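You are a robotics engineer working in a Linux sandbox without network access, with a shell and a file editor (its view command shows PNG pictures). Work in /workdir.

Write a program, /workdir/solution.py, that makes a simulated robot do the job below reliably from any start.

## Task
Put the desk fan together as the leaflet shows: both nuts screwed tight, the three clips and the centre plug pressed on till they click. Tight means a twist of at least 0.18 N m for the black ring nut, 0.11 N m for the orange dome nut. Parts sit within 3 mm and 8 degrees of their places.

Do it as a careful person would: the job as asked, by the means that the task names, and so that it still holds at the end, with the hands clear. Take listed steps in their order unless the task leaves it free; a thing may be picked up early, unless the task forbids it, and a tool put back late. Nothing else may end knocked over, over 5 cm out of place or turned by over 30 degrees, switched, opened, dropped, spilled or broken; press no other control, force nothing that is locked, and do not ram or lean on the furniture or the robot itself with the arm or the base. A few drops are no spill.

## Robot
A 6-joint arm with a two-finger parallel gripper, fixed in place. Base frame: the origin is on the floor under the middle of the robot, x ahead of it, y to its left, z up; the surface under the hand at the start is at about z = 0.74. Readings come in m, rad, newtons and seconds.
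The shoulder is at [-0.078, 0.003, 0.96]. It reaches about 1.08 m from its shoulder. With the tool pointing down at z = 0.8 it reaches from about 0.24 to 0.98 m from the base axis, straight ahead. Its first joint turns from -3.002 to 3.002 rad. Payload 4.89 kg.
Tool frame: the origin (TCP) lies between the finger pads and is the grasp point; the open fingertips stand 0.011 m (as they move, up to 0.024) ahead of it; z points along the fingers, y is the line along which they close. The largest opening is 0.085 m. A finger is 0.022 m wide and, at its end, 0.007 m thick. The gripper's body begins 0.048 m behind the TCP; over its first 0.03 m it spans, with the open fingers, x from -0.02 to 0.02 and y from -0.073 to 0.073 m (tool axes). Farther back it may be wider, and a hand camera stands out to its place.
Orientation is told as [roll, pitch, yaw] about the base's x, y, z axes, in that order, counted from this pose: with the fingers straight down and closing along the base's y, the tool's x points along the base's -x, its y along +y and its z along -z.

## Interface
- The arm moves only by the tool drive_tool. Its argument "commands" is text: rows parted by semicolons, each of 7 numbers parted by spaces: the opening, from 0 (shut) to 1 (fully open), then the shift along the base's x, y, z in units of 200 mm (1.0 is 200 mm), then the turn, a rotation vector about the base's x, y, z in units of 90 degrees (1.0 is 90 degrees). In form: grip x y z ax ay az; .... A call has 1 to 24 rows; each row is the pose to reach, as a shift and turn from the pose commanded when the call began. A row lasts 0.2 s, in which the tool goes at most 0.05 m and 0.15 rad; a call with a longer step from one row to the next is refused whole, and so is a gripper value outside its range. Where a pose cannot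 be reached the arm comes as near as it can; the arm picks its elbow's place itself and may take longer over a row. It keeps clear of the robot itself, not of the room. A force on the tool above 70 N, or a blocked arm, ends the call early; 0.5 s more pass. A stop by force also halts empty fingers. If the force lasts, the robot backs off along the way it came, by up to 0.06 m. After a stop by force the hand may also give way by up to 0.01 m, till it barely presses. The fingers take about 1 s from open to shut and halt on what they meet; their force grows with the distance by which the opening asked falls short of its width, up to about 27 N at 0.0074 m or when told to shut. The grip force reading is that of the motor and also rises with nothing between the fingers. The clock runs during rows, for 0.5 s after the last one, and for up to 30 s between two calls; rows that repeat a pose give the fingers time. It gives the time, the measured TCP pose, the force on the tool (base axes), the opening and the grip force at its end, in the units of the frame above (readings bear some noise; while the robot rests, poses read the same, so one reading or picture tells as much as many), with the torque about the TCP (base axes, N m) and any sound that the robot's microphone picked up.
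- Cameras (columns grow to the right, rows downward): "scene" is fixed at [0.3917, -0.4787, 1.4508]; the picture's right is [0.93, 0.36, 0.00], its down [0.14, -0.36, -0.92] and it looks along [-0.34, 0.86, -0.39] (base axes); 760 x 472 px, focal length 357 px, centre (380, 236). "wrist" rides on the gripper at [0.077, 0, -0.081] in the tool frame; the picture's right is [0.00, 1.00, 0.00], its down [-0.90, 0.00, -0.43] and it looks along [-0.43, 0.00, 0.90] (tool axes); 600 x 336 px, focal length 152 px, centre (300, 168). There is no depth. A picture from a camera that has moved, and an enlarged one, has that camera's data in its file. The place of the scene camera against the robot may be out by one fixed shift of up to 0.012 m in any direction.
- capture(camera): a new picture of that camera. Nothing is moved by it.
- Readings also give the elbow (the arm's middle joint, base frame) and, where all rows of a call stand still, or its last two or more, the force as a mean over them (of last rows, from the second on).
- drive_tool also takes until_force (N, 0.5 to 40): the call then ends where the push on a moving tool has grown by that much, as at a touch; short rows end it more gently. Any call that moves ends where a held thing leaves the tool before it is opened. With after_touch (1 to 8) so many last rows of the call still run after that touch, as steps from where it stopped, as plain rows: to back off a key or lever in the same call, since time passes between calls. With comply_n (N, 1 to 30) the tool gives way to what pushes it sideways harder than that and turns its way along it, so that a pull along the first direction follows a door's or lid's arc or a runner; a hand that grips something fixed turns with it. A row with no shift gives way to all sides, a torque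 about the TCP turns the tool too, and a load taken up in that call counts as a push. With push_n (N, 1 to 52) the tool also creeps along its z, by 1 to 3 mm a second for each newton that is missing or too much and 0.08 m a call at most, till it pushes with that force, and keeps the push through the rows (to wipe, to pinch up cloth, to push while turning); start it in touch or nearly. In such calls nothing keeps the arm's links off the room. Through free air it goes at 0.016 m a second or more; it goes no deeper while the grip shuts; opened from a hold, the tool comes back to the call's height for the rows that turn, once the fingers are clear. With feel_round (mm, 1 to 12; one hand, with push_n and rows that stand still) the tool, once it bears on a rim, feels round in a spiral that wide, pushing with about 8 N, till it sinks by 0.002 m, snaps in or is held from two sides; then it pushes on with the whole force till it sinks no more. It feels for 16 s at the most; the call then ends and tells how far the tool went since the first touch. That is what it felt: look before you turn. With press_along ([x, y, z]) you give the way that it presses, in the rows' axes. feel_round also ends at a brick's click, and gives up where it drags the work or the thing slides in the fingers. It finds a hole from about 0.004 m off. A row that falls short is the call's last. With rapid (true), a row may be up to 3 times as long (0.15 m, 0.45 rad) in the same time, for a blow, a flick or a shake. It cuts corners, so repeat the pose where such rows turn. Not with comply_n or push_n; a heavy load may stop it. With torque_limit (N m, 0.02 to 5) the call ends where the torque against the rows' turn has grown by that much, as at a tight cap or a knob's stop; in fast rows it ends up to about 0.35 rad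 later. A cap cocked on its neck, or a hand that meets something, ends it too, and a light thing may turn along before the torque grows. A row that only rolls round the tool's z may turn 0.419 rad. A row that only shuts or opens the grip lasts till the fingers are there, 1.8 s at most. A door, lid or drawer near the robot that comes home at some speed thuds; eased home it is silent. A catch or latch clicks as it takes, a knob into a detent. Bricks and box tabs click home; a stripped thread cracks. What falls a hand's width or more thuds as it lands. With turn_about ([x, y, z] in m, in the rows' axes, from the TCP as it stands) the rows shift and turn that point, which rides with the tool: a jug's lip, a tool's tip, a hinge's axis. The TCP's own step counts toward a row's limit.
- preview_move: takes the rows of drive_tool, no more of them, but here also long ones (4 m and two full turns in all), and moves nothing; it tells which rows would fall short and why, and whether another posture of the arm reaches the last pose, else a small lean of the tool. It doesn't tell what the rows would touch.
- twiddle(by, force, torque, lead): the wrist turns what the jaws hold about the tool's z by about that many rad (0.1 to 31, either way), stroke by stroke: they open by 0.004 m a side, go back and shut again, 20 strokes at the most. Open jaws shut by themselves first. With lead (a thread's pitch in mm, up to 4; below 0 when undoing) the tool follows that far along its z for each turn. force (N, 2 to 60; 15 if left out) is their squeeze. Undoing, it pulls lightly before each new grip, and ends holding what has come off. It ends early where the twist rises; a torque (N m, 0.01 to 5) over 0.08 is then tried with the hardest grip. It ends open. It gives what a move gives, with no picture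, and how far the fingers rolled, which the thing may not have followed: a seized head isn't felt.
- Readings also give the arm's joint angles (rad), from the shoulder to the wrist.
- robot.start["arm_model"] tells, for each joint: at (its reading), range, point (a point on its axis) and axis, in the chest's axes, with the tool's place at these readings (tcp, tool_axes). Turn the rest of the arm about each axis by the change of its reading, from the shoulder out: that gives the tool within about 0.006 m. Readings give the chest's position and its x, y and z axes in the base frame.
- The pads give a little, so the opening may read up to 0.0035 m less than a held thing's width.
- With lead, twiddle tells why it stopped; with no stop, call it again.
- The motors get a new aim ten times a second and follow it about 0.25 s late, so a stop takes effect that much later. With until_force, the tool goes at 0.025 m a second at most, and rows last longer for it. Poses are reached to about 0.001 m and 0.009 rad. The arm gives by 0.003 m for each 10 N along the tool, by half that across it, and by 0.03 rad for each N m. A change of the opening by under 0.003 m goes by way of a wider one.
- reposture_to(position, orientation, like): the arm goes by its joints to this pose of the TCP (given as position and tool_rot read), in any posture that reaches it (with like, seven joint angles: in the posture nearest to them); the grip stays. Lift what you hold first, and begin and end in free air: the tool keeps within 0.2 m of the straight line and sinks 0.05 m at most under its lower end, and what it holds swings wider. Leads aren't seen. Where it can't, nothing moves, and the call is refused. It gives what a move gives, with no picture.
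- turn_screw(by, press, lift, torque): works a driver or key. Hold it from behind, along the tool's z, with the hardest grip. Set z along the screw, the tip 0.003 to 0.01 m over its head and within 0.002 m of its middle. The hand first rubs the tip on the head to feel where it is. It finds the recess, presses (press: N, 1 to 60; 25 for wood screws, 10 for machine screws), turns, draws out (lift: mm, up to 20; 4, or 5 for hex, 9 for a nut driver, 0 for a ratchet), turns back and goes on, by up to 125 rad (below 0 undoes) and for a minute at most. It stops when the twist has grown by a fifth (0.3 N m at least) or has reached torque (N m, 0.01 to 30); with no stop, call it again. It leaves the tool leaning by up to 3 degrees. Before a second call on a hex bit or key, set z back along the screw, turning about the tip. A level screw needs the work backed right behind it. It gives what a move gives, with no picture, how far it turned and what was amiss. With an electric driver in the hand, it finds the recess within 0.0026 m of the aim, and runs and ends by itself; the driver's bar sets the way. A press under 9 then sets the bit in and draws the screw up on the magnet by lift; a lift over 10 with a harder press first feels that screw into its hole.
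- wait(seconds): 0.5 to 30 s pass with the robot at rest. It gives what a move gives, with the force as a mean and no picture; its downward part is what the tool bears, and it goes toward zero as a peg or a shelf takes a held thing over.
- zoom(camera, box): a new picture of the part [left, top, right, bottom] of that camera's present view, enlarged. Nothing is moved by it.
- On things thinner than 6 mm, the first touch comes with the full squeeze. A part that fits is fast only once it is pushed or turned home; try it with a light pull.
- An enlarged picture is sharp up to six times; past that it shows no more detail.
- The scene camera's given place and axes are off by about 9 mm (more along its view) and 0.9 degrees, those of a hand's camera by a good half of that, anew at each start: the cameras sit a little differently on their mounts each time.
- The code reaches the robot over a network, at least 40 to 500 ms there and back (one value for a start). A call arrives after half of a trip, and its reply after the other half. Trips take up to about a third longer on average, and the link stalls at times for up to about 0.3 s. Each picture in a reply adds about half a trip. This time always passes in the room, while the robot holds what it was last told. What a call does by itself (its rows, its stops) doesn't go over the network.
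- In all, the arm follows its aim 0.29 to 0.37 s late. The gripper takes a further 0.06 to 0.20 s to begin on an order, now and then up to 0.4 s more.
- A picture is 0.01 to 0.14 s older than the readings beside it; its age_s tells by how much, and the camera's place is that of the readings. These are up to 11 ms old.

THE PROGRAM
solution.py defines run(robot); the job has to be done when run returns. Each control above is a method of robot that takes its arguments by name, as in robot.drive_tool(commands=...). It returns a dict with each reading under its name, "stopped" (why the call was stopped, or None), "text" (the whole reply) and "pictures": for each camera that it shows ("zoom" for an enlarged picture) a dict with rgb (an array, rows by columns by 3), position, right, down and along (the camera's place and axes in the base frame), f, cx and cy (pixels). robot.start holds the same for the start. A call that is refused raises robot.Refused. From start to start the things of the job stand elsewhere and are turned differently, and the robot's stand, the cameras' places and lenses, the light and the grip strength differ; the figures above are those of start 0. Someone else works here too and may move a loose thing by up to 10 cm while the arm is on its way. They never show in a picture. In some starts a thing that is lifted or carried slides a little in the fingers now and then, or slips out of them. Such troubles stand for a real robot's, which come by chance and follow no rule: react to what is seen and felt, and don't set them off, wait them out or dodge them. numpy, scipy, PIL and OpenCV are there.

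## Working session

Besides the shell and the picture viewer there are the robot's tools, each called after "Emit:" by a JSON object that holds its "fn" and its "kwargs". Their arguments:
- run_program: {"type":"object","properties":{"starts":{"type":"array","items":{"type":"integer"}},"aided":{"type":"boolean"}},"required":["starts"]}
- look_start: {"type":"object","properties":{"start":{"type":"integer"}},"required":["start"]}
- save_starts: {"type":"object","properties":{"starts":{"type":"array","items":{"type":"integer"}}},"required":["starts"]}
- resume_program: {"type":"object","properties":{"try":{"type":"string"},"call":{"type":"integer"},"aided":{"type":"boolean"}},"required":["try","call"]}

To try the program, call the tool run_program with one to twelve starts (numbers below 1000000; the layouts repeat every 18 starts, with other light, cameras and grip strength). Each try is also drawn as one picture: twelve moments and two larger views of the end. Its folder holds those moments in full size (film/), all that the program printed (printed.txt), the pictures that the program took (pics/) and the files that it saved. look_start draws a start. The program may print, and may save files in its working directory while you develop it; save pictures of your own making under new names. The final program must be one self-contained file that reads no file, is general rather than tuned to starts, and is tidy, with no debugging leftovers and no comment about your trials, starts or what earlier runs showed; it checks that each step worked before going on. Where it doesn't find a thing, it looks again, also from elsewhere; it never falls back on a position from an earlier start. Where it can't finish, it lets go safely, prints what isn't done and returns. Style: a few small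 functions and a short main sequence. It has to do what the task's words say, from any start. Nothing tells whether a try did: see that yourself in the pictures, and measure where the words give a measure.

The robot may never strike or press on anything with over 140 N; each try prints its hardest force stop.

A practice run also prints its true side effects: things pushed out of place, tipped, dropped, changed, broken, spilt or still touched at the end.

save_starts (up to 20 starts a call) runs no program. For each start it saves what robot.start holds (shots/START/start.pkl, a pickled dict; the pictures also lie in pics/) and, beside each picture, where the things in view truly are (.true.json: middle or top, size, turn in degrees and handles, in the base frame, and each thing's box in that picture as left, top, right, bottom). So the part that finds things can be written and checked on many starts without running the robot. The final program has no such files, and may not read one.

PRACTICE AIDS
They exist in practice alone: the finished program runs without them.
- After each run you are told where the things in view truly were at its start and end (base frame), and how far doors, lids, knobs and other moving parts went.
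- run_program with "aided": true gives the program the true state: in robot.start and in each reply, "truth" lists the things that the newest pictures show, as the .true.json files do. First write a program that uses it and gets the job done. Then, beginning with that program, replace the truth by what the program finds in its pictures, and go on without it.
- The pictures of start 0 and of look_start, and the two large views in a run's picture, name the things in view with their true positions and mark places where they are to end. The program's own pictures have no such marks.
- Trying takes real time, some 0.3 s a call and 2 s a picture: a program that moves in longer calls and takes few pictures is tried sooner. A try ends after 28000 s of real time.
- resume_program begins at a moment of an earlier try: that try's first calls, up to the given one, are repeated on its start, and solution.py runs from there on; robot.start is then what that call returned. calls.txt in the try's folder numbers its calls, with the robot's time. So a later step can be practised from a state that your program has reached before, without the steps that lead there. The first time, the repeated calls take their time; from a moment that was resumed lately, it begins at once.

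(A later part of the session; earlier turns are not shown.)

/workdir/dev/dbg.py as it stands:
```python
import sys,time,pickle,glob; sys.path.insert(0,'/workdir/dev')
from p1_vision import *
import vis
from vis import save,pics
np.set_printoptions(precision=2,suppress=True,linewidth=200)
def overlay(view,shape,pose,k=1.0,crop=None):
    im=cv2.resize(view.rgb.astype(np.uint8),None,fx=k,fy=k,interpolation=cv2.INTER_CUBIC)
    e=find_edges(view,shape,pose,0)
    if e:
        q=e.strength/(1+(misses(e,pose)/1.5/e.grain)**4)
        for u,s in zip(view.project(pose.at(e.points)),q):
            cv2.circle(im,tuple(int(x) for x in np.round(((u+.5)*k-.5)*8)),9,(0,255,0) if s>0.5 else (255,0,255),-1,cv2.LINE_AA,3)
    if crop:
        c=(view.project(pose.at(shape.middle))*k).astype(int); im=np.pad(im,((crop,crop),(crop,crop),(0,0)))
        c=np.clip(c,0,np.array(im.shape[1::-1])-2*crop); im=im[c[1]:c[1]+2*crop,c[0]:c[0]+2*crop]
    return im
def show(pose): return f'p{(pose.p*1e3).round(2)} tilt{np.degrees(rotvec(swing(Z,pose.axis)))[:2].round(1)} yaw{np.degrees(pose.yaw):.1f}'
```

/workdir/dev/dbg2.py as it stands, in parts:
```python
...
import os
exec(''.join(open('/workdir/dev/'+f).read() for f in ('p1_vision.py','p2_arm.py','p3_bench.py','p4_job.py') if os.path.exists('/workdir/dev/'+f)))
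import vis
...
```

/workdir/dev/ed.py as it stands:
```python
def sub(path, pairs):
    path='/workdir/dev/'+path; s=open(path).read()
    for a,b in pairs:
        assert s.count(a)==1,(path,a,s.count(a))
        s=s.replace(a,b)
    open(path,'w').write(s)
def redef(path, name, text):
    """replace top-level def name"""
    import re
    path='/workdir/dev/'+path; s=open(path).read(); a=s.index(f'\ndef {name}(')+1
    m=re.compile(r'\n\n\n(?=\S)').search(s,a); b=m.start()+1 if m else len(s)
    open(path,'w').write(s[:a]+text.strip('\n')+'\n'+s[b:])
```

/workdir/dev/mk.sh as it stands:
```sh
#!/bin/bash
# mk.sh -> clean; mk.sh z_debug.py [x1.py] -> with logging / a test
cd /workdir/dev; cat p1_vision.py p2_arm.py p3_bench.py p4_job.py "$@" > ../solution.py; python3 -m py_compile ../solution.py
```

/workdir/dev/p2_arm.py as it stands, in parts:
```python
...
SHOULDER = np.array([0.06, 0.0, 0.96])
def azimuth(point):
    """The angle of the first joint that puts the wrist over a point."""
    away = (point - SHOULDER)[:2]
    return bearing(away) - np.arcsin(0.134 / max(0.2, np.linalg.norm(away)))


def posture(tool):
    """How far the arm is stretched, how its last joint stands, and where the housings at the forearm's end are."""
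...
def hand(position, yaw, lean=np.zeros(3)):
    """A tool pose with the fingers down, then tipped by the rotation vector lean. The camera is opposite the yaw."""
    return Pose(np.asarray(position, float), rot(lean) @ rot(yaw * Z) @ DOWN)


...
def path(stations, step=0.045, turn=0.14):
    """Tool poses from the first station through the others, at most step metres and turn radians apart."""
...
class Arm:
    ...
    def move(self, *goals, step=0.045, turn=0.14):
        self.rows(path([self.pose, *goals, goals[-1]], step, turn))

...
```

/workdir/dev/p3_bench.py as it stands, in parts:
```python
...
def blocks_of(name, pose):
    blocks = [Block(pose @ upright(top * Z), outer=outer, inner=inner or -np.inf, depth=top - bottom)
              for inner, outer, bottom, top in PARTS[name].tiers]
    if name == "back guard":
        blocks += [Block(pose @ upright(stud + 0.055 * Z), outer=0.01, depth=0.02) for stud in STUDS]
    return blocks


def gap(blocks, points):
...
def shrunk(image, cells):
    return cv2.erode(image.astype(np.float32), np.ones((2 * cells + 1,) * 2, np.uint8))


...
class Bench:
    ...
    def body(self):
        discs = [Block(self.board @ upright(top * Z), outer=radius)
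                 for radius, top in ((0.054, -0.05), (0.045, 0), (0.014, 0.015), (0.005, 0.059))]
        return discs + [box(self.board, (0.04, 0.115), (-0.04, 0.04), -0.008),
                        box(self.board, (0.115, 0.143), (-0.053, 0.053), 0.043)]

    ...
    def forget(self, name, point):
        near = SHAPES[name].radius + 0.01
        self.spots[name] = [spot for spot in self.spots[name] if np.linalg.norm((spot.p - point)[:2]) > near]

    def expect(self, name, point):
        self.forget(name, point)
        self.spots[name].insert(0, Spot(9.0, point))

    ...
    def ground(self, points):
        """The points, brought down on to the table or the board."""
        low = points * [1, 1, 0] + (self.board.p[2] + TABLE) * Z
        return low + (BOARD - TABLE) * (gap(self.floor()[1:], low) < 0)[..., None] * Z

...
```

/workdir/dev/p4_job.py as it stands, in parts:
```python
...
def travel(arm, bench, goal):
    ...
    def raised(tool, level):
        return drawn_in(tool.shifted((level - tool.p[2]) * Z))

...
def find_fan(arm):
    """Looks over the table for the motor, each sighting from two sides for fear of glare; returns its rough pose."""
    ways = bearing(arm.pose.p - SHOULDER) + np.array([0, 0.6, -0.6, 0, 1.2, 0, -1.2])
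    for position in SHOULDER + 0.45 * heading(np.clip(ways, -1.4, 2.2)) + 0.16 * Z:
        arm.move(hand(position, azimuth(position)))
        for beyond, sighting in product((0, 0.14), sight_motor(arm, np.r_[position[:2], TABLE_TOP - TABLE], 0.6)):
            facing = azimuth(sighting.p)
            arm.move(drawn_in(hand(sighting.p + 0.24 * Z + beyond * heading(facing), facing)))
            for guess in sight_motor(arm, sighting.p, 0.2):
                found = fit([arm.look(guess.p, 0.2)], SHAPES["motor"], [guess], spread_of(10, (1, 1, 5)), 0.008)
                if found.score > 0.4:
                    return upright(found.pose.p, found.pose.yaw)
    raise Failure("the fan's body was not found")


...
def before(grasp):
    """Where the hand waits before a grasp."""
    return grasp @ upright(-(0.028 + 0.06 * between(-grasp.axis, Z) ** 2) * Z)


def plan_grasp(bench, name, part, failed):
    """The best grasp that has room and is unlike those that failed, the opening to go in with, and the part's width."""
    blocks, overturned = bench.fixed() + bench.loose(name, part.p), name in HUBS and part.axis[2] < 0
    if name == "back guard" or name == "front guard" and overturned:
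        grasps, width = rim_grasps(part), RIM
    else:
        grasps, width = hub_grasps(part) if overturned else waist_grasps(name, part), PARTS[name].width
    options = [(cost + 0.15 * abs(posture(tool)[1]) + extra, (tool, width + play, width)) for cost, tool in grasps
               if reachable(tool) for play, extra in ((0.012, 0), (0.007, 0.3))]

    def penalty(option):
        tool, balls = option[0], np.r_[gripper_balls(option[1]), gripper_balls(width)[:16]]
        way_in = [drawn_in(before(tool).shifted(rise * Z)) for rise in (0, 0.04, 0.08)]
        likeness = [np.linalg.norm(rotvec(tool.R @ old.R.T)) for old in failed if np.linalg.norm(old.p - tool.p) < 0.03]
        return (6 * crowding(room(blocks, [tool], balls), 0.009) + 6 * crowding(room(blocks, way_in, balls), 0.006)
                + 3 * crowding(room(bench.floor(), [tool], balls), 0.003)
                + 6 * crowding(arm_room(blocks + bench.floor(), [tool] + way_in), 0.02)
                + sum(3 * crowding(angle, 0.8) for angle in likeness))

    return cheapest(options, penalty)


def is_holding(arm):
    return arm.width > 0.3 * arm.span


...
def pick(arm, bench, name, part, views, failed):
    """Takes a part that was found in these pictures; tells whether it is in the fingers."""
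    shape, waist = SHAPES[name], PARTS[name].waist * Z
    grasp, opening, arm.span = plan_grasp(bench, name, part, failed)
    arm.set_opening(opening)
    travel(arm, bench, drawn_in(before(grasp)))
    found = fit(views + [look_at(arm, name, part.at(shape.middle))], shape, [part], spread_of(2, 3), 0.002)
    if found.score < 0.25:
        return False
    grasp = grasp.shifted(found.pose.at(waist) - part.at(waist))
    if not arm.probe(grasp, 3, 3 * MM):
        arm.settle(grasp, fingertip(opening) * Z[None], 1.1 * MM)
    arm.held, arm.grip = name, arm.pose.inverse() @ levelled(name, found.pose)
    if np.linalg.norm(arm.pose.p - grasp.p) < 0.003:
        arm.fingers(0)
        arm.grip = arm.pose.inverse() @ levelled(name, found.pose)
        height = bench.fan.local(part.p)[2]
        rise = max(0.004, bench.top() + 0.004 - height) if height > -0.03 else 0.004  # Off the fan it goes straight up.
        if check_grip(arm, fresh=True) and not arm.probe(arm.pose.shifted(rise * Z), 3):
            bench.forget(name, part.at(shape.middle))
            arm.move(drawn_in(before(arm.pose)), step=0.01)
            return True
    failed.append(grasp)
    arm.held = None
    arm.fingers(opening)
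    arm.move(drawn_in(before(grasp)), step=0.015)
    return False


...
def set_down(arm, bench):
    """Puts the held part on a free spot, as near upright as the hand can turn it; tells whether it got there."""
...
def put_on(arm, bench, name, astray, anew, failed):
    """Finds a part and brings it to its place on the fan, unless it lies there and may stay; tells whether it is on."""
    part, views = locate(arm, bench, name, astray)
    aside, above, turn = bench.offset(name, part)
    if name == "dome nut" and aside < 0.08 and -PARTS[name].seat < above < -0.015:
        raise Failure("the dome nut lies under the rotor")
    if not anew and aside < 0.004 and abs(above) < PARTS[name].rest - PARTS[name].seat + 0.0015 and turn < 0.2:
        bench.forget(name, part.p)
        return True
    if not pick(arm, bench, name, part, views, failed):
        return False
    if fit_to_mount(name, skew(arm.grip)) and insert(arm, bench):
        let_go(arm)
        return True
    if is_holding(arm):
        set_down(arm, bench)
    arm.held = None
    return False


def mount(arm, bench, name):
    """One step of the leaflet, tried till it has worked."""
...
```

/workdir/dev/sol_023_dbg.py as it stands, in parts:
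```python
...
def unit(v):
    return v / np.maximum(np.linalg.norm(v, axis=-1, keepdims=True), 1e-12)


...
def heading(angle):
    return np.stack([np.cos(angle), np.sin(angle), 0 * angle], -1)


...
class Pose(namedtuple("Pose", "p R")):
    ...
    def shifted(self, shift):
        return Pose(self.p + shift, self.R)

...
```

```bash
cd /workdir; cat > /tmp/e.py <<'E'
exec(open('/workdir/dev/ed.py').read())
sub('p3_bench.py',[('''    if name == "back guard":
        level = shrunk(level, 2)
    if name == "front guard":
        level = 5 * np.abs(level - cv2.GaussianBlur(level, (0, 0), 1.6))
''','''    if name == "back guard":  # Its plate is broad and white, the front guard's wires are thin and white.
        level = shrunk(level, 2)
    if name == "front guard":
        level = 4 * np.sqrt(cv2.morphologyEx(level, cv2.MORPH_TOPHAT, np.ones((5, 5), np.uint8)))
''')])
redef('p2_arm.py','reachable','''def is_cramped(tool):
    """Whether the arm would be folded so tightly, or its elbow lean so far back, that it meets the robot's body."""
    stretch, _, housings = posture(tool)
    rise = (housings[0] - SHOULDER)[2]
    return stretch < 0.21 or np.hypot(np.sqrt(stretch ** 2 - rise ** 2) + 0.045, rise - 0.423) < 0.392


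def reachable(tool):
    stretch, roll, _ = posture(tool)
    return stretch < 0.8 and abs(roll) < 2.9 and not is_cramped(tool)
''')
redef('p2_arm.py','drawn_in','''def in_reach(tool):
    """The pose, moved toward the robot or away from it till the arm can take it."""
    while posture(tool)[0] > 0.805:
        tool = tool.shifted(0.005 * unit(SHOULDER - tool.at(-0.242 * Z)))
    while is_cramped(tool):
        tool = tool.shifted(0.005 * heading(azimuth(tool.at(-0.242 * Z))))
    return tool
''')
s=open('/workdir/dev/p4_job.py').read().replace('drawn_in','in_reach'); open('/workdir/dev/p4_job.py','w').write(s)
s=open('/workdir/dev/xdrop.py').read().replace('drawn_in','in_reach'); open('/workdir/dev/xdrop.py','w').write(s)
sub('p4_job.py',[
('''        arm.move(hand(position, azimuth(position)))
''','''        arm.move(*map(in_reach, path([arm.pose, hand(position, azimuth(position))])))
'''),
('''            bench.forget(name, part.at(shape.middle))
            arm.move(in_reach(before(arm.pose)), step=0.01)
            return True
''','''            arm.move(in_reach(before(arm.pose)), step=0.01)
            if is_holding(arm):
                bench.forget(name, part.at(shape.middle))
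                return True
'''),
('''    if is_holding(arm):
        set_down(arm, bench)
    arm.held = None
    return False
''','''    if is_holding(arm):
        set_down(arm, bench)
    else:
        arm.held = None
        bench.expect(name, bench.ground((arm.pose @ arm.grip).p))
    return False
''')])
E
python3 /tmp/e.py; grep -n "def path" -A9 dev/p2_arm.py | head -12; awk '$1>=795 && $1<=938' runs/023_start76/log.txt | grep -v -E "> check_grip|> plan_gr|> let_go|spots" | awk '/ fit /{if(last==$1" "$4$5){keep=$0;next}; last=$1" "$4$5} {if(keep){print keep; keep=""}; print}' | cut -c1-170 | head -50
```

```text
55:def path(stations, step=0.045, turn=0.14):
56-    """Tool poses from the first station through the others, at most step metres and turn radians apart."""
57-    stations, poses = [coordinates(station) for station in stations], []
58-    for here, there in zip(stations, stations[1:]):
59-        shift, lean, yaw = map(np.linalg.norm, np.split(there - here, [3, 5]))
60-        count = int(max(shift / step, (lean + yaw) / turn)) + 1
61-        poses += [hand(c[:3], c[5], np.r_[c[3:5], 0]) for c in np.linspace(here, there, count + 1)[1:]]
62-    return poses
63-
64-
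  797    < pick True
  797    > insert
  801     ! p[482.7 527.5 952.3] lean[14. -3.] yaw53 w 0.0 stopped in row 13: the held thing left the tool; the commanded pose is now the measured one
  801     < check_grip False w 0.0 [ 6.7  0.  32.3] skew -23.9
  801    < insert False
  801   < put_on False
  801   > put_on plug True
  801    > locate plug True
  801     > seen_by_colour plug
  813     fit plug [113, 114] 0.04 p[412.4 663.2 862.7] tilt[-2.2 -5.6] yaw-5.2 [ 3.9 14.1] 2.2s
  813     fit plug [113, 114] 0.06 p[411.9 666.6 846.2] tilt[ -9.9 -12.6] yaw5.7 [ 5.7 23.2] 0.2s
  827     fit plug [115, 116] 0.00 p[356.2 652.2 884.6] tilt[-23.9   1.3] yaw-5.2 [ 0.  15.7] 2.0s
  827     fit plug [115, 116] 0.04 p[352.2 645.4 899.5] tilt[-20.4   9.2] yaw5.7 [ 4.5 10. ] 0.2s
  842     fit plug [117, 118] 0.00 p[394.7 586.6 900.2] tilt[11.8 30.8] yaw10.9 [0.7 0.2] 2.3s
  842     fit plug [117, 118] 0.00 p[384.3 590.6 900. ] tilt[22.1 25.7] yaw-5.3 [0.4 0.2] 0.3s
  870     fit plug [121, 122] 0.81 p[532.9 493.5 754. ] tilt[ -8.  -31.9] yaw15.5 [81.4 91.2] 2.4s
  870     fit plug [121, 122] 0.78 p[532.8 493.4 754. ] tilt[ -8.  -31.9] yaw46.0 [78.4 88.1] 0.2s
  870    < locate (p[532.8 493.4 754. ] tilt[ -8.  -31.9] yaw46.0, ())
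  870    > pick plug p[532.8 493.4 754. ] tilt[ -8.  -31.9] yaw46.0
  870     < plan_grasp p[522.2 496.1 784.7] lean[-2. -9.] yaw166 0.051000000000000004 skew -24
  889     fit plug [121, 122, 123] 0.75 p[532.8 493.4 754.2] tilt[ -8.4 -31.9] yaw46.7 [84.3 88.1 74.6] 0.2s
  896      fit plug [124] 0.61 p[533.  493.2 754.2] tilt[ -9.3 -31.8] yaw45.9  0.5s
  896      fit plug [124] 0.62 p[532.9 493.3 754.1] tilt[ -9.2 -31.6] yaw46.0  0.1s
  896     < check_grip True w 0.0389 [ 5.9  0.5 32.5] skew -24.0
  900    < pick True
  900    > insert
  907      fit plug [125] 0.70 p[398.8 584.7 911.2] tilt[0. 0.] yaw-70.4  0.4s
  907      fit plug [125] 0.65 p[399.9 585.1 910.1] tilt[0. 0.] yaw-69.6  0.1s
  907     < check_grip True w 0.0389 [ 5.9  0.1 32.5] skew -24.1
  914     ! p[394.2 578.6 925.6] lean[ 17. -16.] yaw48 w 0.0389 stopped in row 11: the force on the tool changed by as much as was asked; the commanded pose now lies on t
  914      fit plug [126] 0.66 p[399.3 583.9 893.6] tilt[0. 0.] yaw-70.2  0.4s
  914      fit plug [126] 0.60 p[399.6 584.4 893.2] tilt[0. 0.] yaw-70.3  0.1s
  914     < check_grip True w 0.0389 [ 5.9  0.2 32.5] skew -24.0
  918    < insert True
  922   < put_on True
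  922   > press plug p[399.9 584.7 888.2] tilt[-0.  0.] yaw89.5
  931    ! p[400.  584.7 933.7] lean[-0. -0.] yaw48 w 0.0 heard: snap
  934   > confirm plug
  936    fit plug [127] 0.92 p[399.9 584.5 887.7] tilt[ 0.2 -0.3] yaw89.5  0.1s
  936   < confirm True
  938  mount [ 7.8 -3.2  1.   9.1  1.  -2.8]
```

```bash
cd /workdir; awk '$1>=395 && $1<=580' runs/023_start80/log.txt | grep -E "plan_grasp p|< check_grip|< locate|!|set_down" | cut -c1-170 | head -30; awk '$1>=605 && $1<=740' runs/023_start89/log.txt | grep -E "plan_grasp p|< check_grip|< locate|!|set_down" | cut -c1-170 | head -30
```

```text
  404    < locate (p[336.4 424.9 756.9] tilt[-92.7 152.8] yaw-122.8, ())
  404     < plan_grasp p[329.4 418.9 767.4] lean[ 30. -35.] yaw41 0.04 skew 135
  427     < check_grip True w 0.0259 [ 0.8  0.3 13.4] skew 134.0
  432    > set_down
  443     ! p[341.7 353.  761.1] lean[50. 37.] yaw-53 w 0.0259 stopped in row 9: the force on the tool changed by as much as was asked; the commanded pose now lies on the
  446    < set_down True
  463    < locate (p[316.1 386.4 756.9] tilt[ 35.1 175.3] yaw163.8, ())
  463     < plan_grasp p[308.9 380.8 767.5] lean[ 28. -36.] yaw39 0.04 skew 135
  485     < check_grip True w 0.0261 [ 1.3 -0.  14.3] skew 134.2
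  491    > set_down
  494     ! p[275.6 350.3 840.9] lean[ 30. -31.] yaw34 w 0.0261 out of reach, approached as far as the arm can: row 3 (row 3: the arm would meet the robot's body; short b
  495     ! p[275.7 350.3 840.9] lean[ 30. -31.] yaw34 w 0.0261 out of reach, approached as far as the arm can: row 1 (row 1: the arm would meet the robot's body; short b
  498     ! p[282.1 350.9 830.7] lean[ 32. -25.] yaw25 w 0.0261 out of reach, approached as far as the arm can: row 8 (row 8: the arm would meet the robot's body; short b
  510    < set_down True
  523    < locate (p[319.2 362.4 752.9] tilt[-39.8 -79.1] yaw-3.4, ())
  523     < plan_grasp p[306.7 368.7 771.4] lean[-5. -9.] yaw-27 0.04 skew 78
  540     < check_grip True w 0.0259 [-10.7  -0.1  20.9] skew 78.3
  545    > set_down
  554     ! p[338.8 357.6 763.4] lean[49. 37.] yaw-53 w 0.0259 stopped in row 10: the force on the tool changed by as much as was asked; the commanded pose now lies on th
  557    < set_down True
  576    < locate (p[329.7 370.1 739.6] tilt[-0.  0.] yaw-4.3, ())
  576     < plan_grasp p[329.7 370.1 766.3] lean[-0.  0.] yaw40 0.04 skew 0
  628     < check_grip True w 0.0142 [ 1.6  0.2 16.4] skew 134.9
  632    > set_down
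  642     ! p[481.  329.3 761.1] lean[56. 27.] yaw-64 w 0.0142 stopped in row 6: the force on the tool changed by as much as was asked; the commanded pose now lies on the
  646    < set_down True
  678    < locate (p[497.2 297.6 746.3] tilt[-75.4 -44. ] yaw-12.3, ())
  678     < plan_grasp p[489.6 310.6 768.3] lean[-8. -5.] yaw-60 0.0263 skew 78
  702     < check_grip True w 0.0145 [-12.2  -0.1  24.4] skew 78.5
  706    > set_down
  713     ! p[506.5 303.8 764.1] lean[58. 23.] yaw-68 w 0.0145 stopped in row 10: the force on the tool changed by as much as was asked; the commanded pose now lies on th
  716    < set_down True
  729    < locate (p[500.5 317.  740.6] tilt[0. 0.] yaw3.8, ())
  729     < plan_grasp p[497.7 316.  768.9] lean[0. 0.] yaw20 0.0263 skew -0
```

```bash
cd /workdir; dev/mk.sh z_debug.py; python3 -c "
import ast;ast.parse(open('solution.py').read())"; cat > /tmp/a.py <<'E'
exec(open('/workdir/dev/dbg2.py').read())
for p in ([.227,.269,1.01],[-.054,.416,1.122],[.3,.3,.78],[.9,.6,1.0],[0.06,.01,1.0]):
    t=hand(np.array(p),1.0); print(p,is_cramped(t),(in_reach(t).p*1e3).round(),reachable(in_reach(t)))
E
python3 /tmp/a.py
```

```text
[0.227, 0.269, 1.01] True [ 344.  346. 1010.] True
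[-0.054, 0.416, 1.122] True [ -52.  456. 1122.] True
[0.3, 0.3, 0.78] False [300. 300. 780.] True
[0.9, 0.6, 1.0] False [774. 510. 958.] False
[0.06, 0.01, 1.0] True [ 176. -428. 1000.] True
```

Emit:
{"fn": "run_program", "kwargs": {"starts": [77,79,82,83,86,88,92,93,98,99,102,107]}}

```text
start 77: the program ran to its end; ended at 995 s after 422 calls; force stops 0; side effects: none; picture: runs/024_start77/film.png
truly, at the start (base frame, m): back guard middle [0.544, 0.53, 0.779], turned -62.0 degrees; blue rotor middle [0.296, 0.449, 0.757], turned 143.0 degrees; front guard middle [0.814, 0.252, 0.774], turned 57.0 degrees; black ring nut middle [0.398, 0.66, 0.759], turned -60.0 degrees; orange dome nut middle [0.83, -0.011, 0.76], turned 178.0 degrees; teal stud clip middle [0.528, 0.33, 0.76], turned -86.0 degrees; teal stud clip middle [0.748, -0.021, 0.748], turned -119.0 degrees; teal stud clip middle [0.938, -0.006, 0.748], turned -12.0 degrees; teal centre plug middle [0.638, 0.123, 0.751], turned 107.0 degrees; fan body middle [0.661, 0.378, 0.812], turned -45.0 degrees
truly, at the end (base frame, m): back guard middle [0.618, 0.338, 0.841], turned -46.0 degrees; blue rotor middle [0.621, 0.344, 0.851], turned 110.0 degrees; front guard middle [0.632, 0.341, 0.876], turned 74.0 degrees; black ring nut middle [0.625, 0.344, 0.824], turned -82.0 degrees; teal stud clip middle [0.555, 0.277, 0.866], turned -62.0 degrees; teal stud clip middle [0.717, 0.317, 0.866], turned 59.0 degrees; teal stud clip middle [0.601, 0.438, 0.866], turned -76.0 degrees; teal centre plug middle [0.624, 0.344, 0.899], turned 98.0 degrees; fan body middle [0.661, 0.379, 0.812], turned -46.0 degrees; fan kit board middle [0.651, 0.368, 0.772], turned -45.0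 degrees; fan leaflet middle [0.843, 0.57, 0.873], turned -44.0 degrees
The fan is put together.

start 79: the program ran to its end; ended at 905 s after 433 calls; force stops 0; side effects: none; picture: runs/024_start79/film.png
truly, at the start (base frame, m): back guard middle [0.138, 0.612, 0.779], turned 20.0 degrees; blue rotor middle [-0.083, 0.541, 0.765], turned 162.0 degrees; front guard middle [0.563, 0.612, 0.774], turned -15.0 degrees; black ring nut middle [0.183, 0.366, 0.747], turned 45.0 degrees; orange dome nut middle [0.408, 0.44, 0.76], turned 131.0 degrees; teal stud clip middle [0.749, 0.624, 0.76], turned -19.0 degrees; teal stud clip middle [0.526, 0.392, 0.748], turned 130.0 degrees; teal stud clip middle [0.78, 0.447, 0.76], turned 166.0 degrees; teal centre plug middle [0.449, 0.374, 0.751], turned 116.0 degrees; fan body middle [0.35, 0.585, 0.812], turned 0.0 degrees
truly, at the end (base frame, m): back guard middle [0.348, 0.526, 0.841], turned -2.0 degrees; blue rotor middle [0.344, 0.533, 0.851], turned 115.0 degrees; front guard middle [0.347, 0.526, 0.876], turned -2.0 degrees; black ring nut middle [0.348, 0.534, 0.824], turned 42.0 degrees; teal stud clip middle [0.266, 0.585, 0.866], turned -38.0 degrees; teal stud clip middle [0.345, 0.438, 0.866], turned 137.0 degrees; teal stud clip middle [0.433, 0.58, 0.866], turned -7.0 degrees; teal centre plug middle [0.348, 0.535, 0.899], turned 125.0 degrees; fan body middle [0.35, 0.584, 0.812], turned -2.0 degrees; fan kit board middle [0.35, 0.57, 0.772], turned 0.0 degrees; fan leaflet middle [0.35, 0.847, 0.873], turned 0.0 degrees
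The fan is put together.

start 82: the program ran to its end; ended at 911 s after 427 calls; force stops 0; side effects: none; picture: runs/024_start82/film.png
truly, at the start (base frame, m): back guard middle [0.188, 0.662, 0.779], turned 20.0 degrees; blue rotor middle [0.046, 0.544, 0.765], turned 0.0 degrees; front guard middle [0.577, 0.665, 0.774], turned 80.0 degrees; black ring nut middle [0.504, 0.427, 0.747], turned 117.0 degrees; orange dome nut middle [0.346, 0.473, 0.76], turned -58.0 degrees; teal stud clip middle [0.386, 0.488, 0.76], turned -38.0 degrees; teal stud clip middle [0.429, 0.498, 0.76], turned -136.0 degrees; teal stud clip middle [0.701, 0.467, 0.76], turned -175.0 degrees; teal centre plug middle [0.799, 0.635, 0.763], turned -92.0 degrees
truly, at the end (base frame, m): back guard middle [0.4, 0.574, 0.841], turned -1.0 degrees; blue rotor middle [0.402, 0.586, 0.851], turned -31.0 degrees; front guard middle [0.408, 0.588, 0.876], turned 119.0 degrees; black ring nut middle [0.399, 0.583, 0.824], turned 96.0 degrees; teal stud clip middle [0.399, 0.487, 0.866], turned 31.0 degrees; teal stud clip middle [0.484, 0.631, 0.866], turned 35.0 degrees; teal stud clip middle [0.317, 0.632, 0.866], turned 127.0 degrees; teal centre plug middle [0.4, 0.583, 0.899], turned -83.0 degrees; fan body middle [0.399, 0.633, 0.812], turned 0.0 degrees; fan kit board middle [0.4, 0.62, 0.772], turned 0.0 degrees; fan leaflet middle [0.4, 0.897, 0.873], turned 0.0 degrees
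The fan is put together.

start 83: the program ran to its end; ended at 964 s after 399 calls; force stops 0; side effects: none; picture: runs/024_start83/film.png
truly, at the start (base frame, m): back guard middle [0.088, 0.612, 0.779], turned 20.0 degrees; blue rotor middle [-0.054, 0.494, 0.765], turned 0.0 degrees; front guard middle [0.486, 0.598, 0.774], turned -103.0 degrees; black ring nut middle [0.308, 0.423, 0.759], turned -51.0 degrees; orange dome nut middle [0.418, 0.373, 0.748], turned -103.0 degrees; teal stud clip middle [0.658, 0.382, 0.748], turned 132.0 degrees; teal stud clip middle [0.469, 0.461, 0.76], turned 105.0 degrees; teal stud clip middle [0.674, 0.435, 0.76], turned -86.0 degrees; teal centre plug middle [0.733, 0.452, 0.763], turned 8.0 degrees; fan body middle [0.3, 0.585, 0.812], turned 0.0 degrees; fan kit board middle [0.3, 0.57, 0.772], turned 0.0 degrees
truly, at the end (base frame, m): back guard middle [0.299, 0.525, 0.841], turned -2.0 degrees; blue rotor middle [0.303, 0.536, 0.851], turned -39.0 degrees; front guard middle [0.293, 0.538, 0.876], turned -122.0 degrees; black ring nut middle [0.299, 0.533, 0.824], turned -10.0 degrees; teal stud clip middle [0.296, 0.437, 0.866], turned -158.0 degrees; teal stud clip middle [0.218, 0.585, 0.866], turned 33.0 degrees; teal stud clip middle [0.385, 0.579, 0.866], turned 88.0 degrees; teal centre plug middle [0.3, 0.534, 0.899], turned 46.0 degrees; fan body middle [0.3, 0.583, 0.812], turned -2.0 degrees; fan kit board middle [0.3, 0.57, 0.772], turned 0.0 degrees; fan leaflet middle [0.3, 0.847, 0.873], turned 0.0 degrees
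The fan is put together.

start 86: the program ran to its end; ended at 784 s after 396 calls; force stops 0; side effects: none; picture: runs/024_start86/film.png
truly, at the start (base frame, m): back guard middle [0.657, 0.013, 0.779], turned 7.0 degrees; blue rotor middle [0.535, 0.243, 0.765], turned 45.0 degrees; front guard middle [0.662, -0.413, 0.774], turned -105.0 degrees; black ring nut middle [0.486, -0.318, 0.759], turned 146.0 degrees; orange dome nut middle [0.433, -0.46, 0.748], turned 149.0 degrees; teal stud clip middle [0.546, -0.613, 0.76], turned -152.0 degrees; teal centre plug middle [0.499, -0.59, 0.763], turned 16.0 degrees
truly, at the end (base frame, m): back guard middle [0.591, -0.206, 0.841], turned 28.0 degrees; blue rotor middle [0.588, -0.194, 0.851], turned -1.0 degrees; front guard middle [0.579, -0.197, 0.876], turned -92.0 degrees; orange dome nut middle [0.587, -0.198, 0.873], turned 100.0 degrees; teal stud clip middle [0.638, -0.117, 0.866], turned 97.0 degrees; teal stud clip middle [0.632, -0.284, 0.866], turned 117.0 degrees; teal stud clip middle [0.49, -0.194, 0.866], turned -21.0 degrees; teal centre plug middle [0.587, -0.198, 0.899], turned 42.0 degrees; fan body middle [0.636, -0.2, 0.812], turned -92.0 degrees; fan kit board middle [0.62, -0.2, 0.772], turned -90.0 degrees; fan leaflet middle [0.897, -0.206, 0.873], turned -90.0 degrees
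The fan is put together.

start 88: the program ran to its end; ended at 784 s after 357 calls; force stops 0; side effects: none; picture: runs/024_start88/film.png
truly, at the start (base frame, m): back guard middle [0.138, 0.662, 0.779], turned 20.0 degrees; blue rotor middle [-0.082, 0.592, 0.765], turned 21.0 degrees; front guard middle [0.563, 0.662, 0.774], turned -15.0 degrees; black ring nut middle [0.214, 0.496, 0.759], turned 66.0 degrees; teal centre plug middle [0.66, 0.427, 0.751], turned 106.0 degrees; red t-shirt middle [-0.114, 0.892, 0.774]
truly, at the end (base frame, m): back guard middle [0.348, 0.575, 0.841], turned -3.0 degrees; blue rotor middle [0.351, 0.588, 0.851], turned -21.0 degrees; front guard middle [0.348, 0.576, 0.876], turned -3.0 degrees; black ring nut middle [0.349, 0.584, 0.824], turned 43.0 degrees; teal stud clip middle [0.267, 0.636, 0.866], turned 132.0 degrees; teal stud clip middle [0.344, 0.488, 0.866], turned -166.0 degrees; teal stud clip middle [0.434, 0.629, 0.866], turned 65.0 degrees; teal centre plug middle [0.349, 0.585, 0.899], turned 64.0 degrees; fan body middle [0.35, 0.634, 0.812], turned -2.0 degrees; fan kit board middle [0.35, 0.62, 0.772], turned 0.0 degrees; fan leaflet middle [0.35, 0.897, 0.873], turned 0.0 degrees
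The fan is put together.

start 92: the program ran to its end; ended at 859 s after 399 calls; force stops 0; side effects: none; picture: runs/024_start92/film.png
truly, at the start (base frame, m): back guard middle [0.188, 0.612, 0.779], turned 20.0 degrees; blue rotor middle [0.119, 0.378, 0.757], turned 159.0 degrees; front guard middle [0.567, 0.622, 0.774], turned -90.0 degrees; black ring nut middle [0.254, 0.368, 0.747], turned -22.0 degrees; orange dome nut middle [0.832, 0.482, 0.76], turned -91.0 degrees; teal stud clip middle [0.422, 0.427, 0.76], turned 61.0 degrees; teal stud clip middle [0.618, 0.369, 0.748], turned 46.0 degrees; teal stud clip middle [0.791, 0.422, 0.76], turned 147.0 degrees; teal centre plug middle [0.808, 0.59, 0.763], turned 78.0 degrees; fan body middle [0.4, 0.585, 0.812], turned 0.0 degrees
truly, at the end (base frame, m): back guard middle [0.401, 0.525, 0.841], turned 0.0 degrees; blue rotor middle [0.398, 0.532, 0.851], turned 147.0 degrees; front guard middle [0.394, 0.539, 0.876], turned -120.0 degrees; black ring nut middle [0.401, 0.534, 0.824], turned -20.0 degrees; teal stud clip middle [0.485, 0.582, 0.866], turned -121.0 degrees; teal stud clip middle [0.317, 0.582, 0.866], turned 1.0 degrees; teal stud clip middle [0.401, 0.438, 0.866], turned -142.0 degrees; teal centre plug middle [0.401, 0.535, 0.899], turned 91.0 degrees; fan body middle [0.401, 0.584, 0.812], turned 1.0 degrees; fan kit board middle [0.4, 0.57, 0.772], turned 0.0 degrees; fan leaflet middle [0.4, 0.847, 0.873], turned 0.0 degrees
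The fan is put together.

start 93: the program ran to its end; ended at 833 s after 404 calls; force stops 0; side effects: none; picture: runs/024_start93/film.png
truly, at the start (base frame, m): back guard middle [0.53, 0.476, 0.779], turned -25.0 degrees; blue rotor middle [0.28, 0.415, 0.759], turned -50.0 degrees; front guard middle [0.863, 0.157, 0.774], turned 140.0 degrees; black ring nut middle [0.518, 0.163, 0.747], turned 51.0 degrees; orange dome nut middle [0.822, -0.055, 0.76], turned 123.0 degrees; teal stud clip middle [0.629, 0.122, 0.76], turned -49.0 degrees; teal stud clip middle [0.709, 0.182, 0.76], turned -106.0 degrees; teal centre plug middle [0.694, -0.016, 0.751], turned 108.0 degrees; fan body middle [0.661, 0.308, 0.812], turned -45.0 degrees; fan kit board middle [0.651, 0.297, 0.772], turned -45.0 degrees
truly, at the end (base frame, m): back guard middle [0.617, 0.266, 0.841], turned -47.0 degrees; blue rotor middle [0.628, 0.272, 0.851], turned -77.0 degrees; front guard middle [0.622, 0.28, 0.876], turned -167.0 degrees; black ring nut middle [0.624, 0.272, 0.824], turned 38.0 degrees; teal stud clip middle [0.553, 0.206, 0.866], turned -50.0 degrees; teal stud clip middle [0.602, 0.366, 0.866], turned -3.0 degrees; teal stud clip middle [0.716, 0.243, 0.866], turned 57.0 degrees; teal centre plug middle [0.624, 0.271, 0.899], turned 104.0 degrees; fan body middle [0.66, 0.307, 0.812], turned -46.0 degrees; fan kit board middle [0.651, 0.297, 0.772], turned -45.0 degrees; fan leaflet middle [0.846, 0.493, 0.873], turned -45.0 degrees
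The fan is put together.

start 98: the program ran to its end; ended at 919 s after 403 calls; force stops 0; side effects: none; picture: runs/024_start98/film.png
truly, at the start (base frame, m): back guard middle [0.088, 0.662, 0.779], turned 20.0 degrees; blue rotor middle [-0.116, 0.494, 0.765], turned -178.0 degrees; front guard middle [0.476, 0.663, 0.774], turned 177.0 degrees; black ring nut middle [0.072, 0.486, 0.759], turned 83.0 degrees; orange dome nut middle [0.336, 0.425, 0.749], turned -135.0 degrees; teal stud clip middle [0.659, 0.434, 0.748], turned -168.0 degrees; teal stud clip middle [0.625, 0.533, 0.76], turned -57.0 degrees; teal stud clip middle [0.78, 0.584, 0.748], turned -139.0 degrees; teal centre plug middle [0.689, 0.524, 0.763], turned 135.0 degrees; fan body middle [0.3, 0.635, 0.812], turned 0.0 degrees; fan kit board middle [0.3, 0.62, 0.772], turned 0.0 degrees; fan leaflet middle [0.3, 0.897, 0.873], turned 0.0 degrees
truly, at the end (base frame, m): back guard middle [0.3, 0.577, 0.841], turned 0.0 degrees; blue rotor middle [0.297, 0.584, 0.851], turned 146.0 degrees; front guard middle [0.292, 0.59, 0.876], turned -110.0 degrees; black ring nut middle [0.3, 0.586, 0.824], turned 21.0 degrees; teal stud clip middle [0.3, 0.49, 0.866], turned -111.0 degrees; teal stud clip middle [0.384, 0.634, 0.866], turned 121.0 degrees; teal stud clip middle [0.217, 0.635, 0.866], turned 157.0 degrees; teal centre plug middle [0.3, 0.587, 0.899], turned 162.0 degrees; fan body middle [0.3, 0.636, 0.812], turned 0.0 degrees; fan kit board middle [0.3, 0.62, 0.772], turned 0.0 degrees; fan leaflet middle [0.3, 0.897, 0.873], turned 0.0 degrees
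The fan is put together.

start 99: the program ran to its end; ended at 2117 s after 680 calls; force stops 1, the hardest at 76 N; side effects: none; picture: runs/024_start99/film.png
truly, at the start (base frame, m): back guard middle [0.238, 0.612, 0.779], turned 20.0 degrees; blue rotor middle [0.023, 0.426, 0.765], turned 12.0 degrees; front guard middle [0.689, 0.599, 0.774], turned 102.0 degrees; black ring nut middle [0.245, 0.44, 0.759], turned 43.0 degrees; orange dome nut middle [0.531, 0.705, 0.76], turned -166.0 degrees; teal stud clip middle [0.861, 0.583, 0.76], turned 168.0 degrees; teal stud clip middle [0.465, 0.443, 0.76], turned 106.0 degrees; teal stud clip middle [0.53, 0.517, 0.76], turned 152.0 degrees; teal centre plug middle [0.623, 0.416, 0.763], turned 142.0 degrees
truly, at the end (base frame, m): back guard middle [0.446, 0.522, 0.841], turned -2.0 degrees; blue rotor middle [0.449, 0.533, 0.851], turned -33.0 degrees; front guard middle [0.681, 0.598, 0.774], turned 102.0 degrees; black ring nut middle [0.446, 0.531, 0.824], turned 35.0 degrees; orange dome nut middle [0.446, 0.531, 0.873], turned -46.0 degrees; teal stud clip middle [0.858, 0.578, 0.76], turned 168.0 degrees; teal stud clip middle [0.51, 0.348, 0.748], turned 100.0 degrees; teal stud clip middle [0.569, 0.321, 0.748], turned 151.0 degrees; teal centre plug middle [0.62, 0.412, 0.763], turned 141.0 degrees; fan body middle [0.448, 0.581, 0.812], turned -2.0 degrees; fan kit board middle [0.447, 0.567, 0.772], turned 0.0 degrees; fan leaflet middle [0.45, 0.847, 0.873], turned 0.0 degrees
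Stopped: the rotor could not be taken up. Not done: rotor, dome nut, front guard, clip, clip, clip, plug.

start 102: the program ran to its end; ended at 872 s after 405 calls; force stops 0; side effects: none; picture: runs/024_start102/film.png
truly, at the start (base frame, m): back guard middle [0.238, 0.612, 0.779], turned 20.0 degrees; blue rotor middle [0.096, 0.494, 0.765], turned 0.0 degrees; front guard middle [0.706, 0.628, 0.774], turned 5.0 degrees; black ring nut middle [0.385, 0.43, 0.759], turned -80.0 degrees; orange dome nut middle [0.481, 0.713, 0.76], turned -157.0 degrees; teal stud clip middle [0.744, 0.365, 0.748], turned 14.0 degrees; teal stud clip middle [0.559, 0.427, 0.76], turned 144.0 degrees; teal centre plug middle [0.533, 0.376, 0.751], turned -150.0 degrees; fan body middle [0.45, 0.585, 0.812], turned 0.0 degrees; fan kit board middle [0.45, 0.57, 0.772], turned 0.0 degrees
truly, at the end (base frame, m): back guard middle [0.449, 0.524, 0.841], turned -2.0 degrees; blue rotor middle [0.451, 0.536, 0.851], turned -24.0 degrees; front guard middle [0.448, 0.524, 0.876], turned -2.0 degrees; black ring nut middle [0.449, 0.533, 0.824], turned -65.0 degrees; teal stud clip middle [0.445, 0.437, 0.866], turned 37.0 degrees; teal stud clip middle [0.534, 0.578, 0.866], turned -161.0 degrees; teal stud clip middle [0.367, 0.584, 0.866], turned 22.0 degrees; teal centre plug middle [0.448, 0.533, 0.899], turned -154.0 degrees; fan body middle [0.45, 0.583, 0.812], turned -1.0 degrees; fan kit board middle [0.45, 0.57, 0.772], turned 0.0 degrees; fan leaflet middle [0.45, 0.847, 0.873], turned 0.0 degrees
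The fan is put together.

start 107: the program ran to its end; ended at 986 s after 460 calls; force stops 0; side effects: none; picture: runs/024_start107/film.png
truly, at the start (base frame, m): back guard middle [0.138, 0.612, 0.779], turned 20.0 degrees; blue rotor middle [-0.062, 0.416, 0.765], turned -90.0 degrees; front guard middle [0.534, 0.604, 0.774], turned 94.0 degrees; black ring nut middle [-0.024, 0.532, 0.759], turned 13.0 degrees; orange dome nut middle [0.702, 0.641, 0.76], turned -46.0 degrees; teal stud clip middle [0.361, 0.434, 0.76], turned -122.0 degrees; teal stud clip middle [0.783, 0.505, 0.76], turned -175.0 degrees; teal stud clip middle [0.518, 0.382, 0.748], turned 22.0 degrees; teal centre plug middle [0.613, 0.396, 0.751], turned -56.0 degrees; fan body middle [0.35, 0.585, 0.812], turned 0.0 degrees
truly, at the end (base frame, m): back guard middle [0.348, 0.525, 0.841], turned -1.0 degrees; blue rotor middle [0.351, 0.53, 0.851], turned -132.0 degrees; front guard middle [0.355, 0.538, 0.876], turned 119.0 degrees; black ring nut middle [0.348, 0.534, 0.824], turned -26.0 degrees; teal stud clip middle [0.433, 0.58, 0.866], turned 67.0 degrees; teal stud clip middle [0.266, 0.584, 0.866], turned 127.0 degrees; teal stud clip middle [0.345, 0.437, 0.866], turned 168.0 degrees; teal centre plug middle [0.348, 0.534, 0.899], turned -97.0 degrees; fan body middle [0.35, 0.584, 0.812], turned -2.0 degrees; fan kit board middle [0.35, 0.57, 0.772], turned 0.0 degrees; fan leaflet middle [0.35, 0.847, 0.873], turned 0.0 degrees
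The fan is put together.
```

```bash
cd /workdir; grep -A8 "> confirm front" runs/024_start98/log.txt | head -4 | cut -c1-160;  grep -A2 "> line_up" runs/024_start98/log.txt | grep fit | cut -c1-120; ls runs/024_start98/pics | tail -3; awk '$1>=420 && $1<=900' runs/024_start99/log.txt | grep -v -E "> check_grip|> plan_gr|> let_go|spots" | awk '/ fit /{if(last==$1" "$4$5){keep=$0;next}; last=$1" "$4$5} {if(keep){print keep; keep=""}; print}' | cut -c1-170 | head -90
```

```text
  664   > confirm front guard
  666    fit front guard [86] 0.62 p[300.4 586.7 854. ] tilt[ 0.2 -0.4] yaw150.5  0.1s
  666   < confirm True
  666  > mount clip
  114    fit back guard [24] 0.76 p[300.3 585.7 813.7] tilt[ 0.  -0.1] yaw149.4  0.1s
  286    fit ring nut [42] 0.58 p[301.4 587.  816.8] tilt[-0.  0.] yaw89.4  0.1s
  343    fit rotor [51] 0.67 p[301.1 586.3 838. ] tilt[ 0.1 -0. ] yaw81.8  0.2s
  602    fit back guard [78] 0.59 p[300.7 586.4 813.6] tilt[ 0.  -0.1] yaw150.0  0.1s
  669    fit front guard [87] 0.66 p[300.4 586.8 853.9] tilt[ 0.1 -0.1] yaw150.2  0.1s
  734    fit front guard [97] 0.62 p[300.3 587.  853.9] tilt[ 0.2 -0.2] yaw149.0  0.1s
  796    fit front guard [105] 0.64 p[300.3 586.8 853.8] tilt[ 0.1 -0.1] yaw149.3  0.1s
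  858    fit front guard [113] 0.66 p[299.9 586.7 854. ] tilt[ 0.1 -0. ] yaw151.7  0.1s
446_zoom.png
451_zoom.json
451_zoom.png
  421      fit rotor [61] 0.73 p[448.9 531.6 880.8] tilt[0. 0.] yaw-20.7  0.3s
  421     < check_grip True w 0.038 [-0.1  0.2 41. ] skew -0.9
  432      fit rotor [62] 0.61 p[449.2 532.5 838.1] tilt[0. 0.] yaw-20.2  0.2s
  432     < check_grip True w 0.038 [-0.1  0.2 40.8] skew -0.3
  432    < insert True
  435   < put_on True
  435   > confirm rotor
  437    fit rotor [63] 0.73 p[449.5 532.5 838. ] tilt[ 0.3 -0.5] yaw123.5  0.3s
  437   < confirm True
  437  > mount dome nut
  437   > line_up dome nut
  440    fit rotor [64] 0.72 p[449.4 532.5 838.2] tilt[ 0. -0.] yaw123.5  0.2s
  440   > put_on dome nut False
  440    > locate dome nut False
  455     fit dome nut [66, 67] 0.70 p[530.7 704.7 751.3] tilt[0.6 0.6] yaw-0.6 [76.2 70.2] 1.8s
  455     fit dome nut [66, 67] 0.69 p[530.7 704.7 751.2] tilt[-0.4  1.5] yaw-3.4 [74.3 68.7] 0.2s
  455    < locate (p[530.9 704.7 751.2] tilt[-0.  0.] yaw-3.4, ())
  455    > pick dome nut p[530.9 704.7 751.2] tilt[-0.  0.] yaw-3.4
  455     < plan_grasp p[533.9 704.7 780.2] lean[0. 8.] yaw180 0.04 skew -8
  485     fit dome nut [66, 67, 68] 0.00 p[530.7 704.6 751.2] tilt[-1.   1.8] yaw-3.4 [71.6 70.   0. ] 0.2s
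  485    < pick False
  485   < put_on False
  485   > put_on dome nut False
  485    > locate dome nut False
  499     fit dome nut [70, 71] 0.00 p[529.9 716.8 772.6] tilt[120.6  -0.3] yaw-0.2 [ 0.  50.9] 1.7s
  499     fit dome nut [70, 71] 0.01 p[531.  727.7 763.8] tilt[98.1  0.1] yaw0.2 [50.   0.5] 0.2s
  535     fit dome nut [74, 75] 0.69 p[508.2 624.7 751.4] tilt[ 0.5 -1.2] yaw3.2 [75.4 68.7] 1.9s
  535     fit dome nut [74, 75] 0.69 p[508.1 624.7 751.4] tilt[-0.  -1.2] yaw1.4 [75.8 69.5] 0.2s
  535    < locate (p[508.  624.7 751.4] tilt[0. 0.] yaw1.4, ())
  535    > pick dome nut p[508.  624.7 751.4] tilt[0. 0.] yaw1.4
  535     < plan_grasp p[518.  624.7 778.4] lean[-0. 35.] yaw0 0.035 skew 35
  571     ! p[550.6 620.  857.2] lean[-2. 34.] yaw1 w 0.0472 stops so far: 1, the hardest at 76 N / stopped in row 21: the force on the tool passed its limit at 76 N (the
  571     moved 76 1.5
  571     fit dome nut [74, 75, 76] 0.68 p[508.  624.6 751.5] tilt[0.  0.4] yaw1.1 [73.6 76.4 68. ] 0.2s
  572     ! p[552.5 619.7 858.1] lean[-2. 34.] yaw1 w 0.0351 stops so far: 1, the hardest at 76 N / stopped in row 2: the force on the tool changed by as much as was aske
  573     ! p[552.3 619.3 858.6] lean[-1. 34.] yaw1 w 0.0351 stops so far: 1, the hardest at 76 N
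  575     ! p[546.9 626.3 819.4] lean[ 0. 35.] yaw-0 w 0.035 stops so far: 1, the hardest at 76 N
  575    < pick False
  575   < put_on False
  575   > put_on dome nut True
  575    > locate dome nut True
  575     > seen_by_colour dome nut
  579     ! p[450.7 531.1 961.9] lean[ 0. -0.] yaw-0 w 0.085 stops so far: 1, the hardest at 76 N
  581     ! p[448.7 532.1 957.7] lean[-0. -0.] yaw0 w 0.085 stops so far: 1, the hardest at 76 N
  586     ! p[449.  532.  955.2] lean[ 0. -0.] yaw-100 w 0.085 stops so far: 1, the hardest at 76 N
  586     fit dome nut [78, 79] 0.03 p[450.5 521.3 892.1] tilt[-86.9 -30.3] yaw19.6 [3.3 7.5] 1.6s
  586     fit dome nut [78, 79] 0.03 p[453.2 517.3 898.4] tilt[-94.9 -37.8] yaw26.6 [ 3.5 13.9] 0.2s
  601     ! p[507.6 624.  880.9] lean[0. 0.] yaw-20 w 0.085 stops so far: 1, the hardest at 76 N
  613     ! p[556.  621.1 827.6] lean[-0. 34.] yaw-100 w 0.085 stops so far: 1, the hardest at 76 N
  625     ! p[533.3 603.8 967.1] lean[ 0. 35.] yaw57 w 0.085 stops so far: 1, the hardest at 76 N
  627     ! p[548.  618.3 829.6] lean[-0. 34.] yaw80 w 0.085 stops so far: 1, the hardest at 76 N
  627     fit dome nut [81, 82] 0.67 p[505.6 621.3 751.5] tilt[ 0.2 -0.2] yaw4.8 [73.7 67. ] 1.8s
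  627     fit dome nut [81, 82] 0.69 p[505.6 621.3 751.6] tilt[-0.2  0.1] yaw12.8 [69.  69.7] 0.2s
  627    < locate (p[505.6 621.3 751.6] tilt[-0.  0.] yaw12.8, ())
  627    > pick dome nut p[505.6 621.3 751.6] tilt[-0.  0.] yaw12.8
  627     < plan_grasp p[520.3 616.  775.6] lean[21. 56.] yaw-20 0.04 skew 60
  663     ! p[581.9 581.4 822.5] lean[20. 56.] yaw-20 w 0.0397 stops so far: 1, the hardest at 76 N
  664     ! p[581.8 581.4 822.6] lean[20. 56.] yaw-20 w 0.0397 stops so far: 1, the hardest at 76 N
  664     fit dome nut [81, 82, 83] 0.64 p[505.6 621.2 751.5] tilt[-0.3 -0.9] yaw14.9 [69.5 64.3 72.1] 0.2s
  670     ! p[537.7 604.8 785.8] lean[20. 56.] yaw-20 w 0.0397 stops so far: 1, the hardest at 76 N / stopped in row 24: the force on the tool changed by as much as was a
  671     ! p[538.  604.8 786. ] lean[20. 56.] yaw-20 w 0.0397 stops so far: 1, the hardest at 76 N
  673     ! p[578.4 576.5 822.8] lean[21. 56.] yaw-21 w 0.0397 stops so far: 1, the hardest at 76 N
  673    < pick False
  673   < put_on False
  673   > put_on dome nut True
  673    > locate dome nut True
  673     > seen_by_colour dome nut
  677     ! p[449.2 534.1 963.6] lean[-0.  0.] yaw-20 w 0.0853 stops so far: 1, the hardest at 76 N
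  680     ! p[468.7 601.9 918.7] lean[0. 0.] yaw-20 w 0.0853 stops so far: 1, the hardest at 76 N
  685     ! p[465.1 599.1 922.3] lean[0. 0.] yaw80 w 0.0853 stops so far: 1, the hardest at 76 N
  685     fit dome nut [85, 86] 0.18 p[466.6 611.4 851.2] tilt[ 88.1 -26. ] yaw-13.3 [43.7 18.4] 1.9s
  685     fit dome nut [85, 86] 0.10 p[467.6 611.3 850.7] tilt[ 87.9 -36.6] yaw-15.9 [45.1  9.7] 0.2s
  693     ! p[448.6 533.5 954.9] lean[-0.  0.] yaw80 w 0.0853 stops so far: 1, the hardest at 76 N
  698     ! p[450.3 534.  956.1] lean[-0.  0.] yaw-20 w 0.0853 stops so far: 1, the hardest at 76 N
  698     fit dome nut [87, 88] 0.02 p[454.7 533.4 888.6] tilt[  9.3 -95.9] yaw14.0 [9.3 1.9] 2.5s
  698     fit dome nut [87, 88] 0.11 p[448.5 532.  907.8] tilt[ -0.1 -82.1] yaw-10.8 [10.7 10.8] 0.2s
  717     ! p[551.9 622.4 826. ] lean[-0. 35.] yaw-100 w 0.0853 stops so far: 1, the hardest at 76 N
  724     ! p[554.6 622.2 830.4] lean[-0. 34.] yaw-100 w 0.0853 stops so far: 1, the hardest at 76 N
  737     ! p[534.4 599.2 971.3] lean[-0. 35.] yaw56 w 0.0853 stops so far: 1, the hardest at 76 N
  739     ! p[556.4 619.9 826.8] lean[-0. 34.] yaw80 w 0.0853 stops so far: 1, the hardest at 76 N
  739     fit dome nut [90, 91] 0.71 p[505.6 621.2 751.6] tilt[-0.3  0.4] yaw-6.0 [71.5 73.5] 1.7s
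  739     fit dome nut [90, 91] 0.75 p[505.6 621.2 751.6] tilt[-0.6  0.7] yaw-7.6 [78.2 74.7] 0.2s
  739    < locate (p[505.7 621.3 751.6] tilt[-0.  0.] yaw-7.6, ())
  739    > pick dome nut p[505.7 621.3 751.6] tilt[-0.  0.] yaw-7.6
  739     < plan_grasp p[519.1 613.5 775.5] lean[30. 52.] yaw-30 0.035 skew 60
  775     ! p[588.4 573.  907.2] lean[30. 52.] yaw-30 w 0.0343 stops so far: 1, the hardest at 76 N
  777     ! p[585.8 571.2 822.5] lean[30. 52.] yaw-30 w 0.0343 stops so far: 1, the hardest at 76 N
  777     fit dome nut [90, 91, 92] 0.71 p[505.7 621.3 751.5] tilt[-0.4 -1.1] yaw-7.0 [71.4 74.7 75.4] 0.2s
  783     ! p[538.1 604.5 784.7] lean[30. 52.] yaw-30 w 0.0343 stops so far: 1, the hardest at 76 N
  784     ! p[536.  606.  784.3] lean[30. 51.] yaw-30 w 0.0343 stops so far: 1, the hardest at 76 N / stopped in row 3: the force on the tool changed by as much as was as
```

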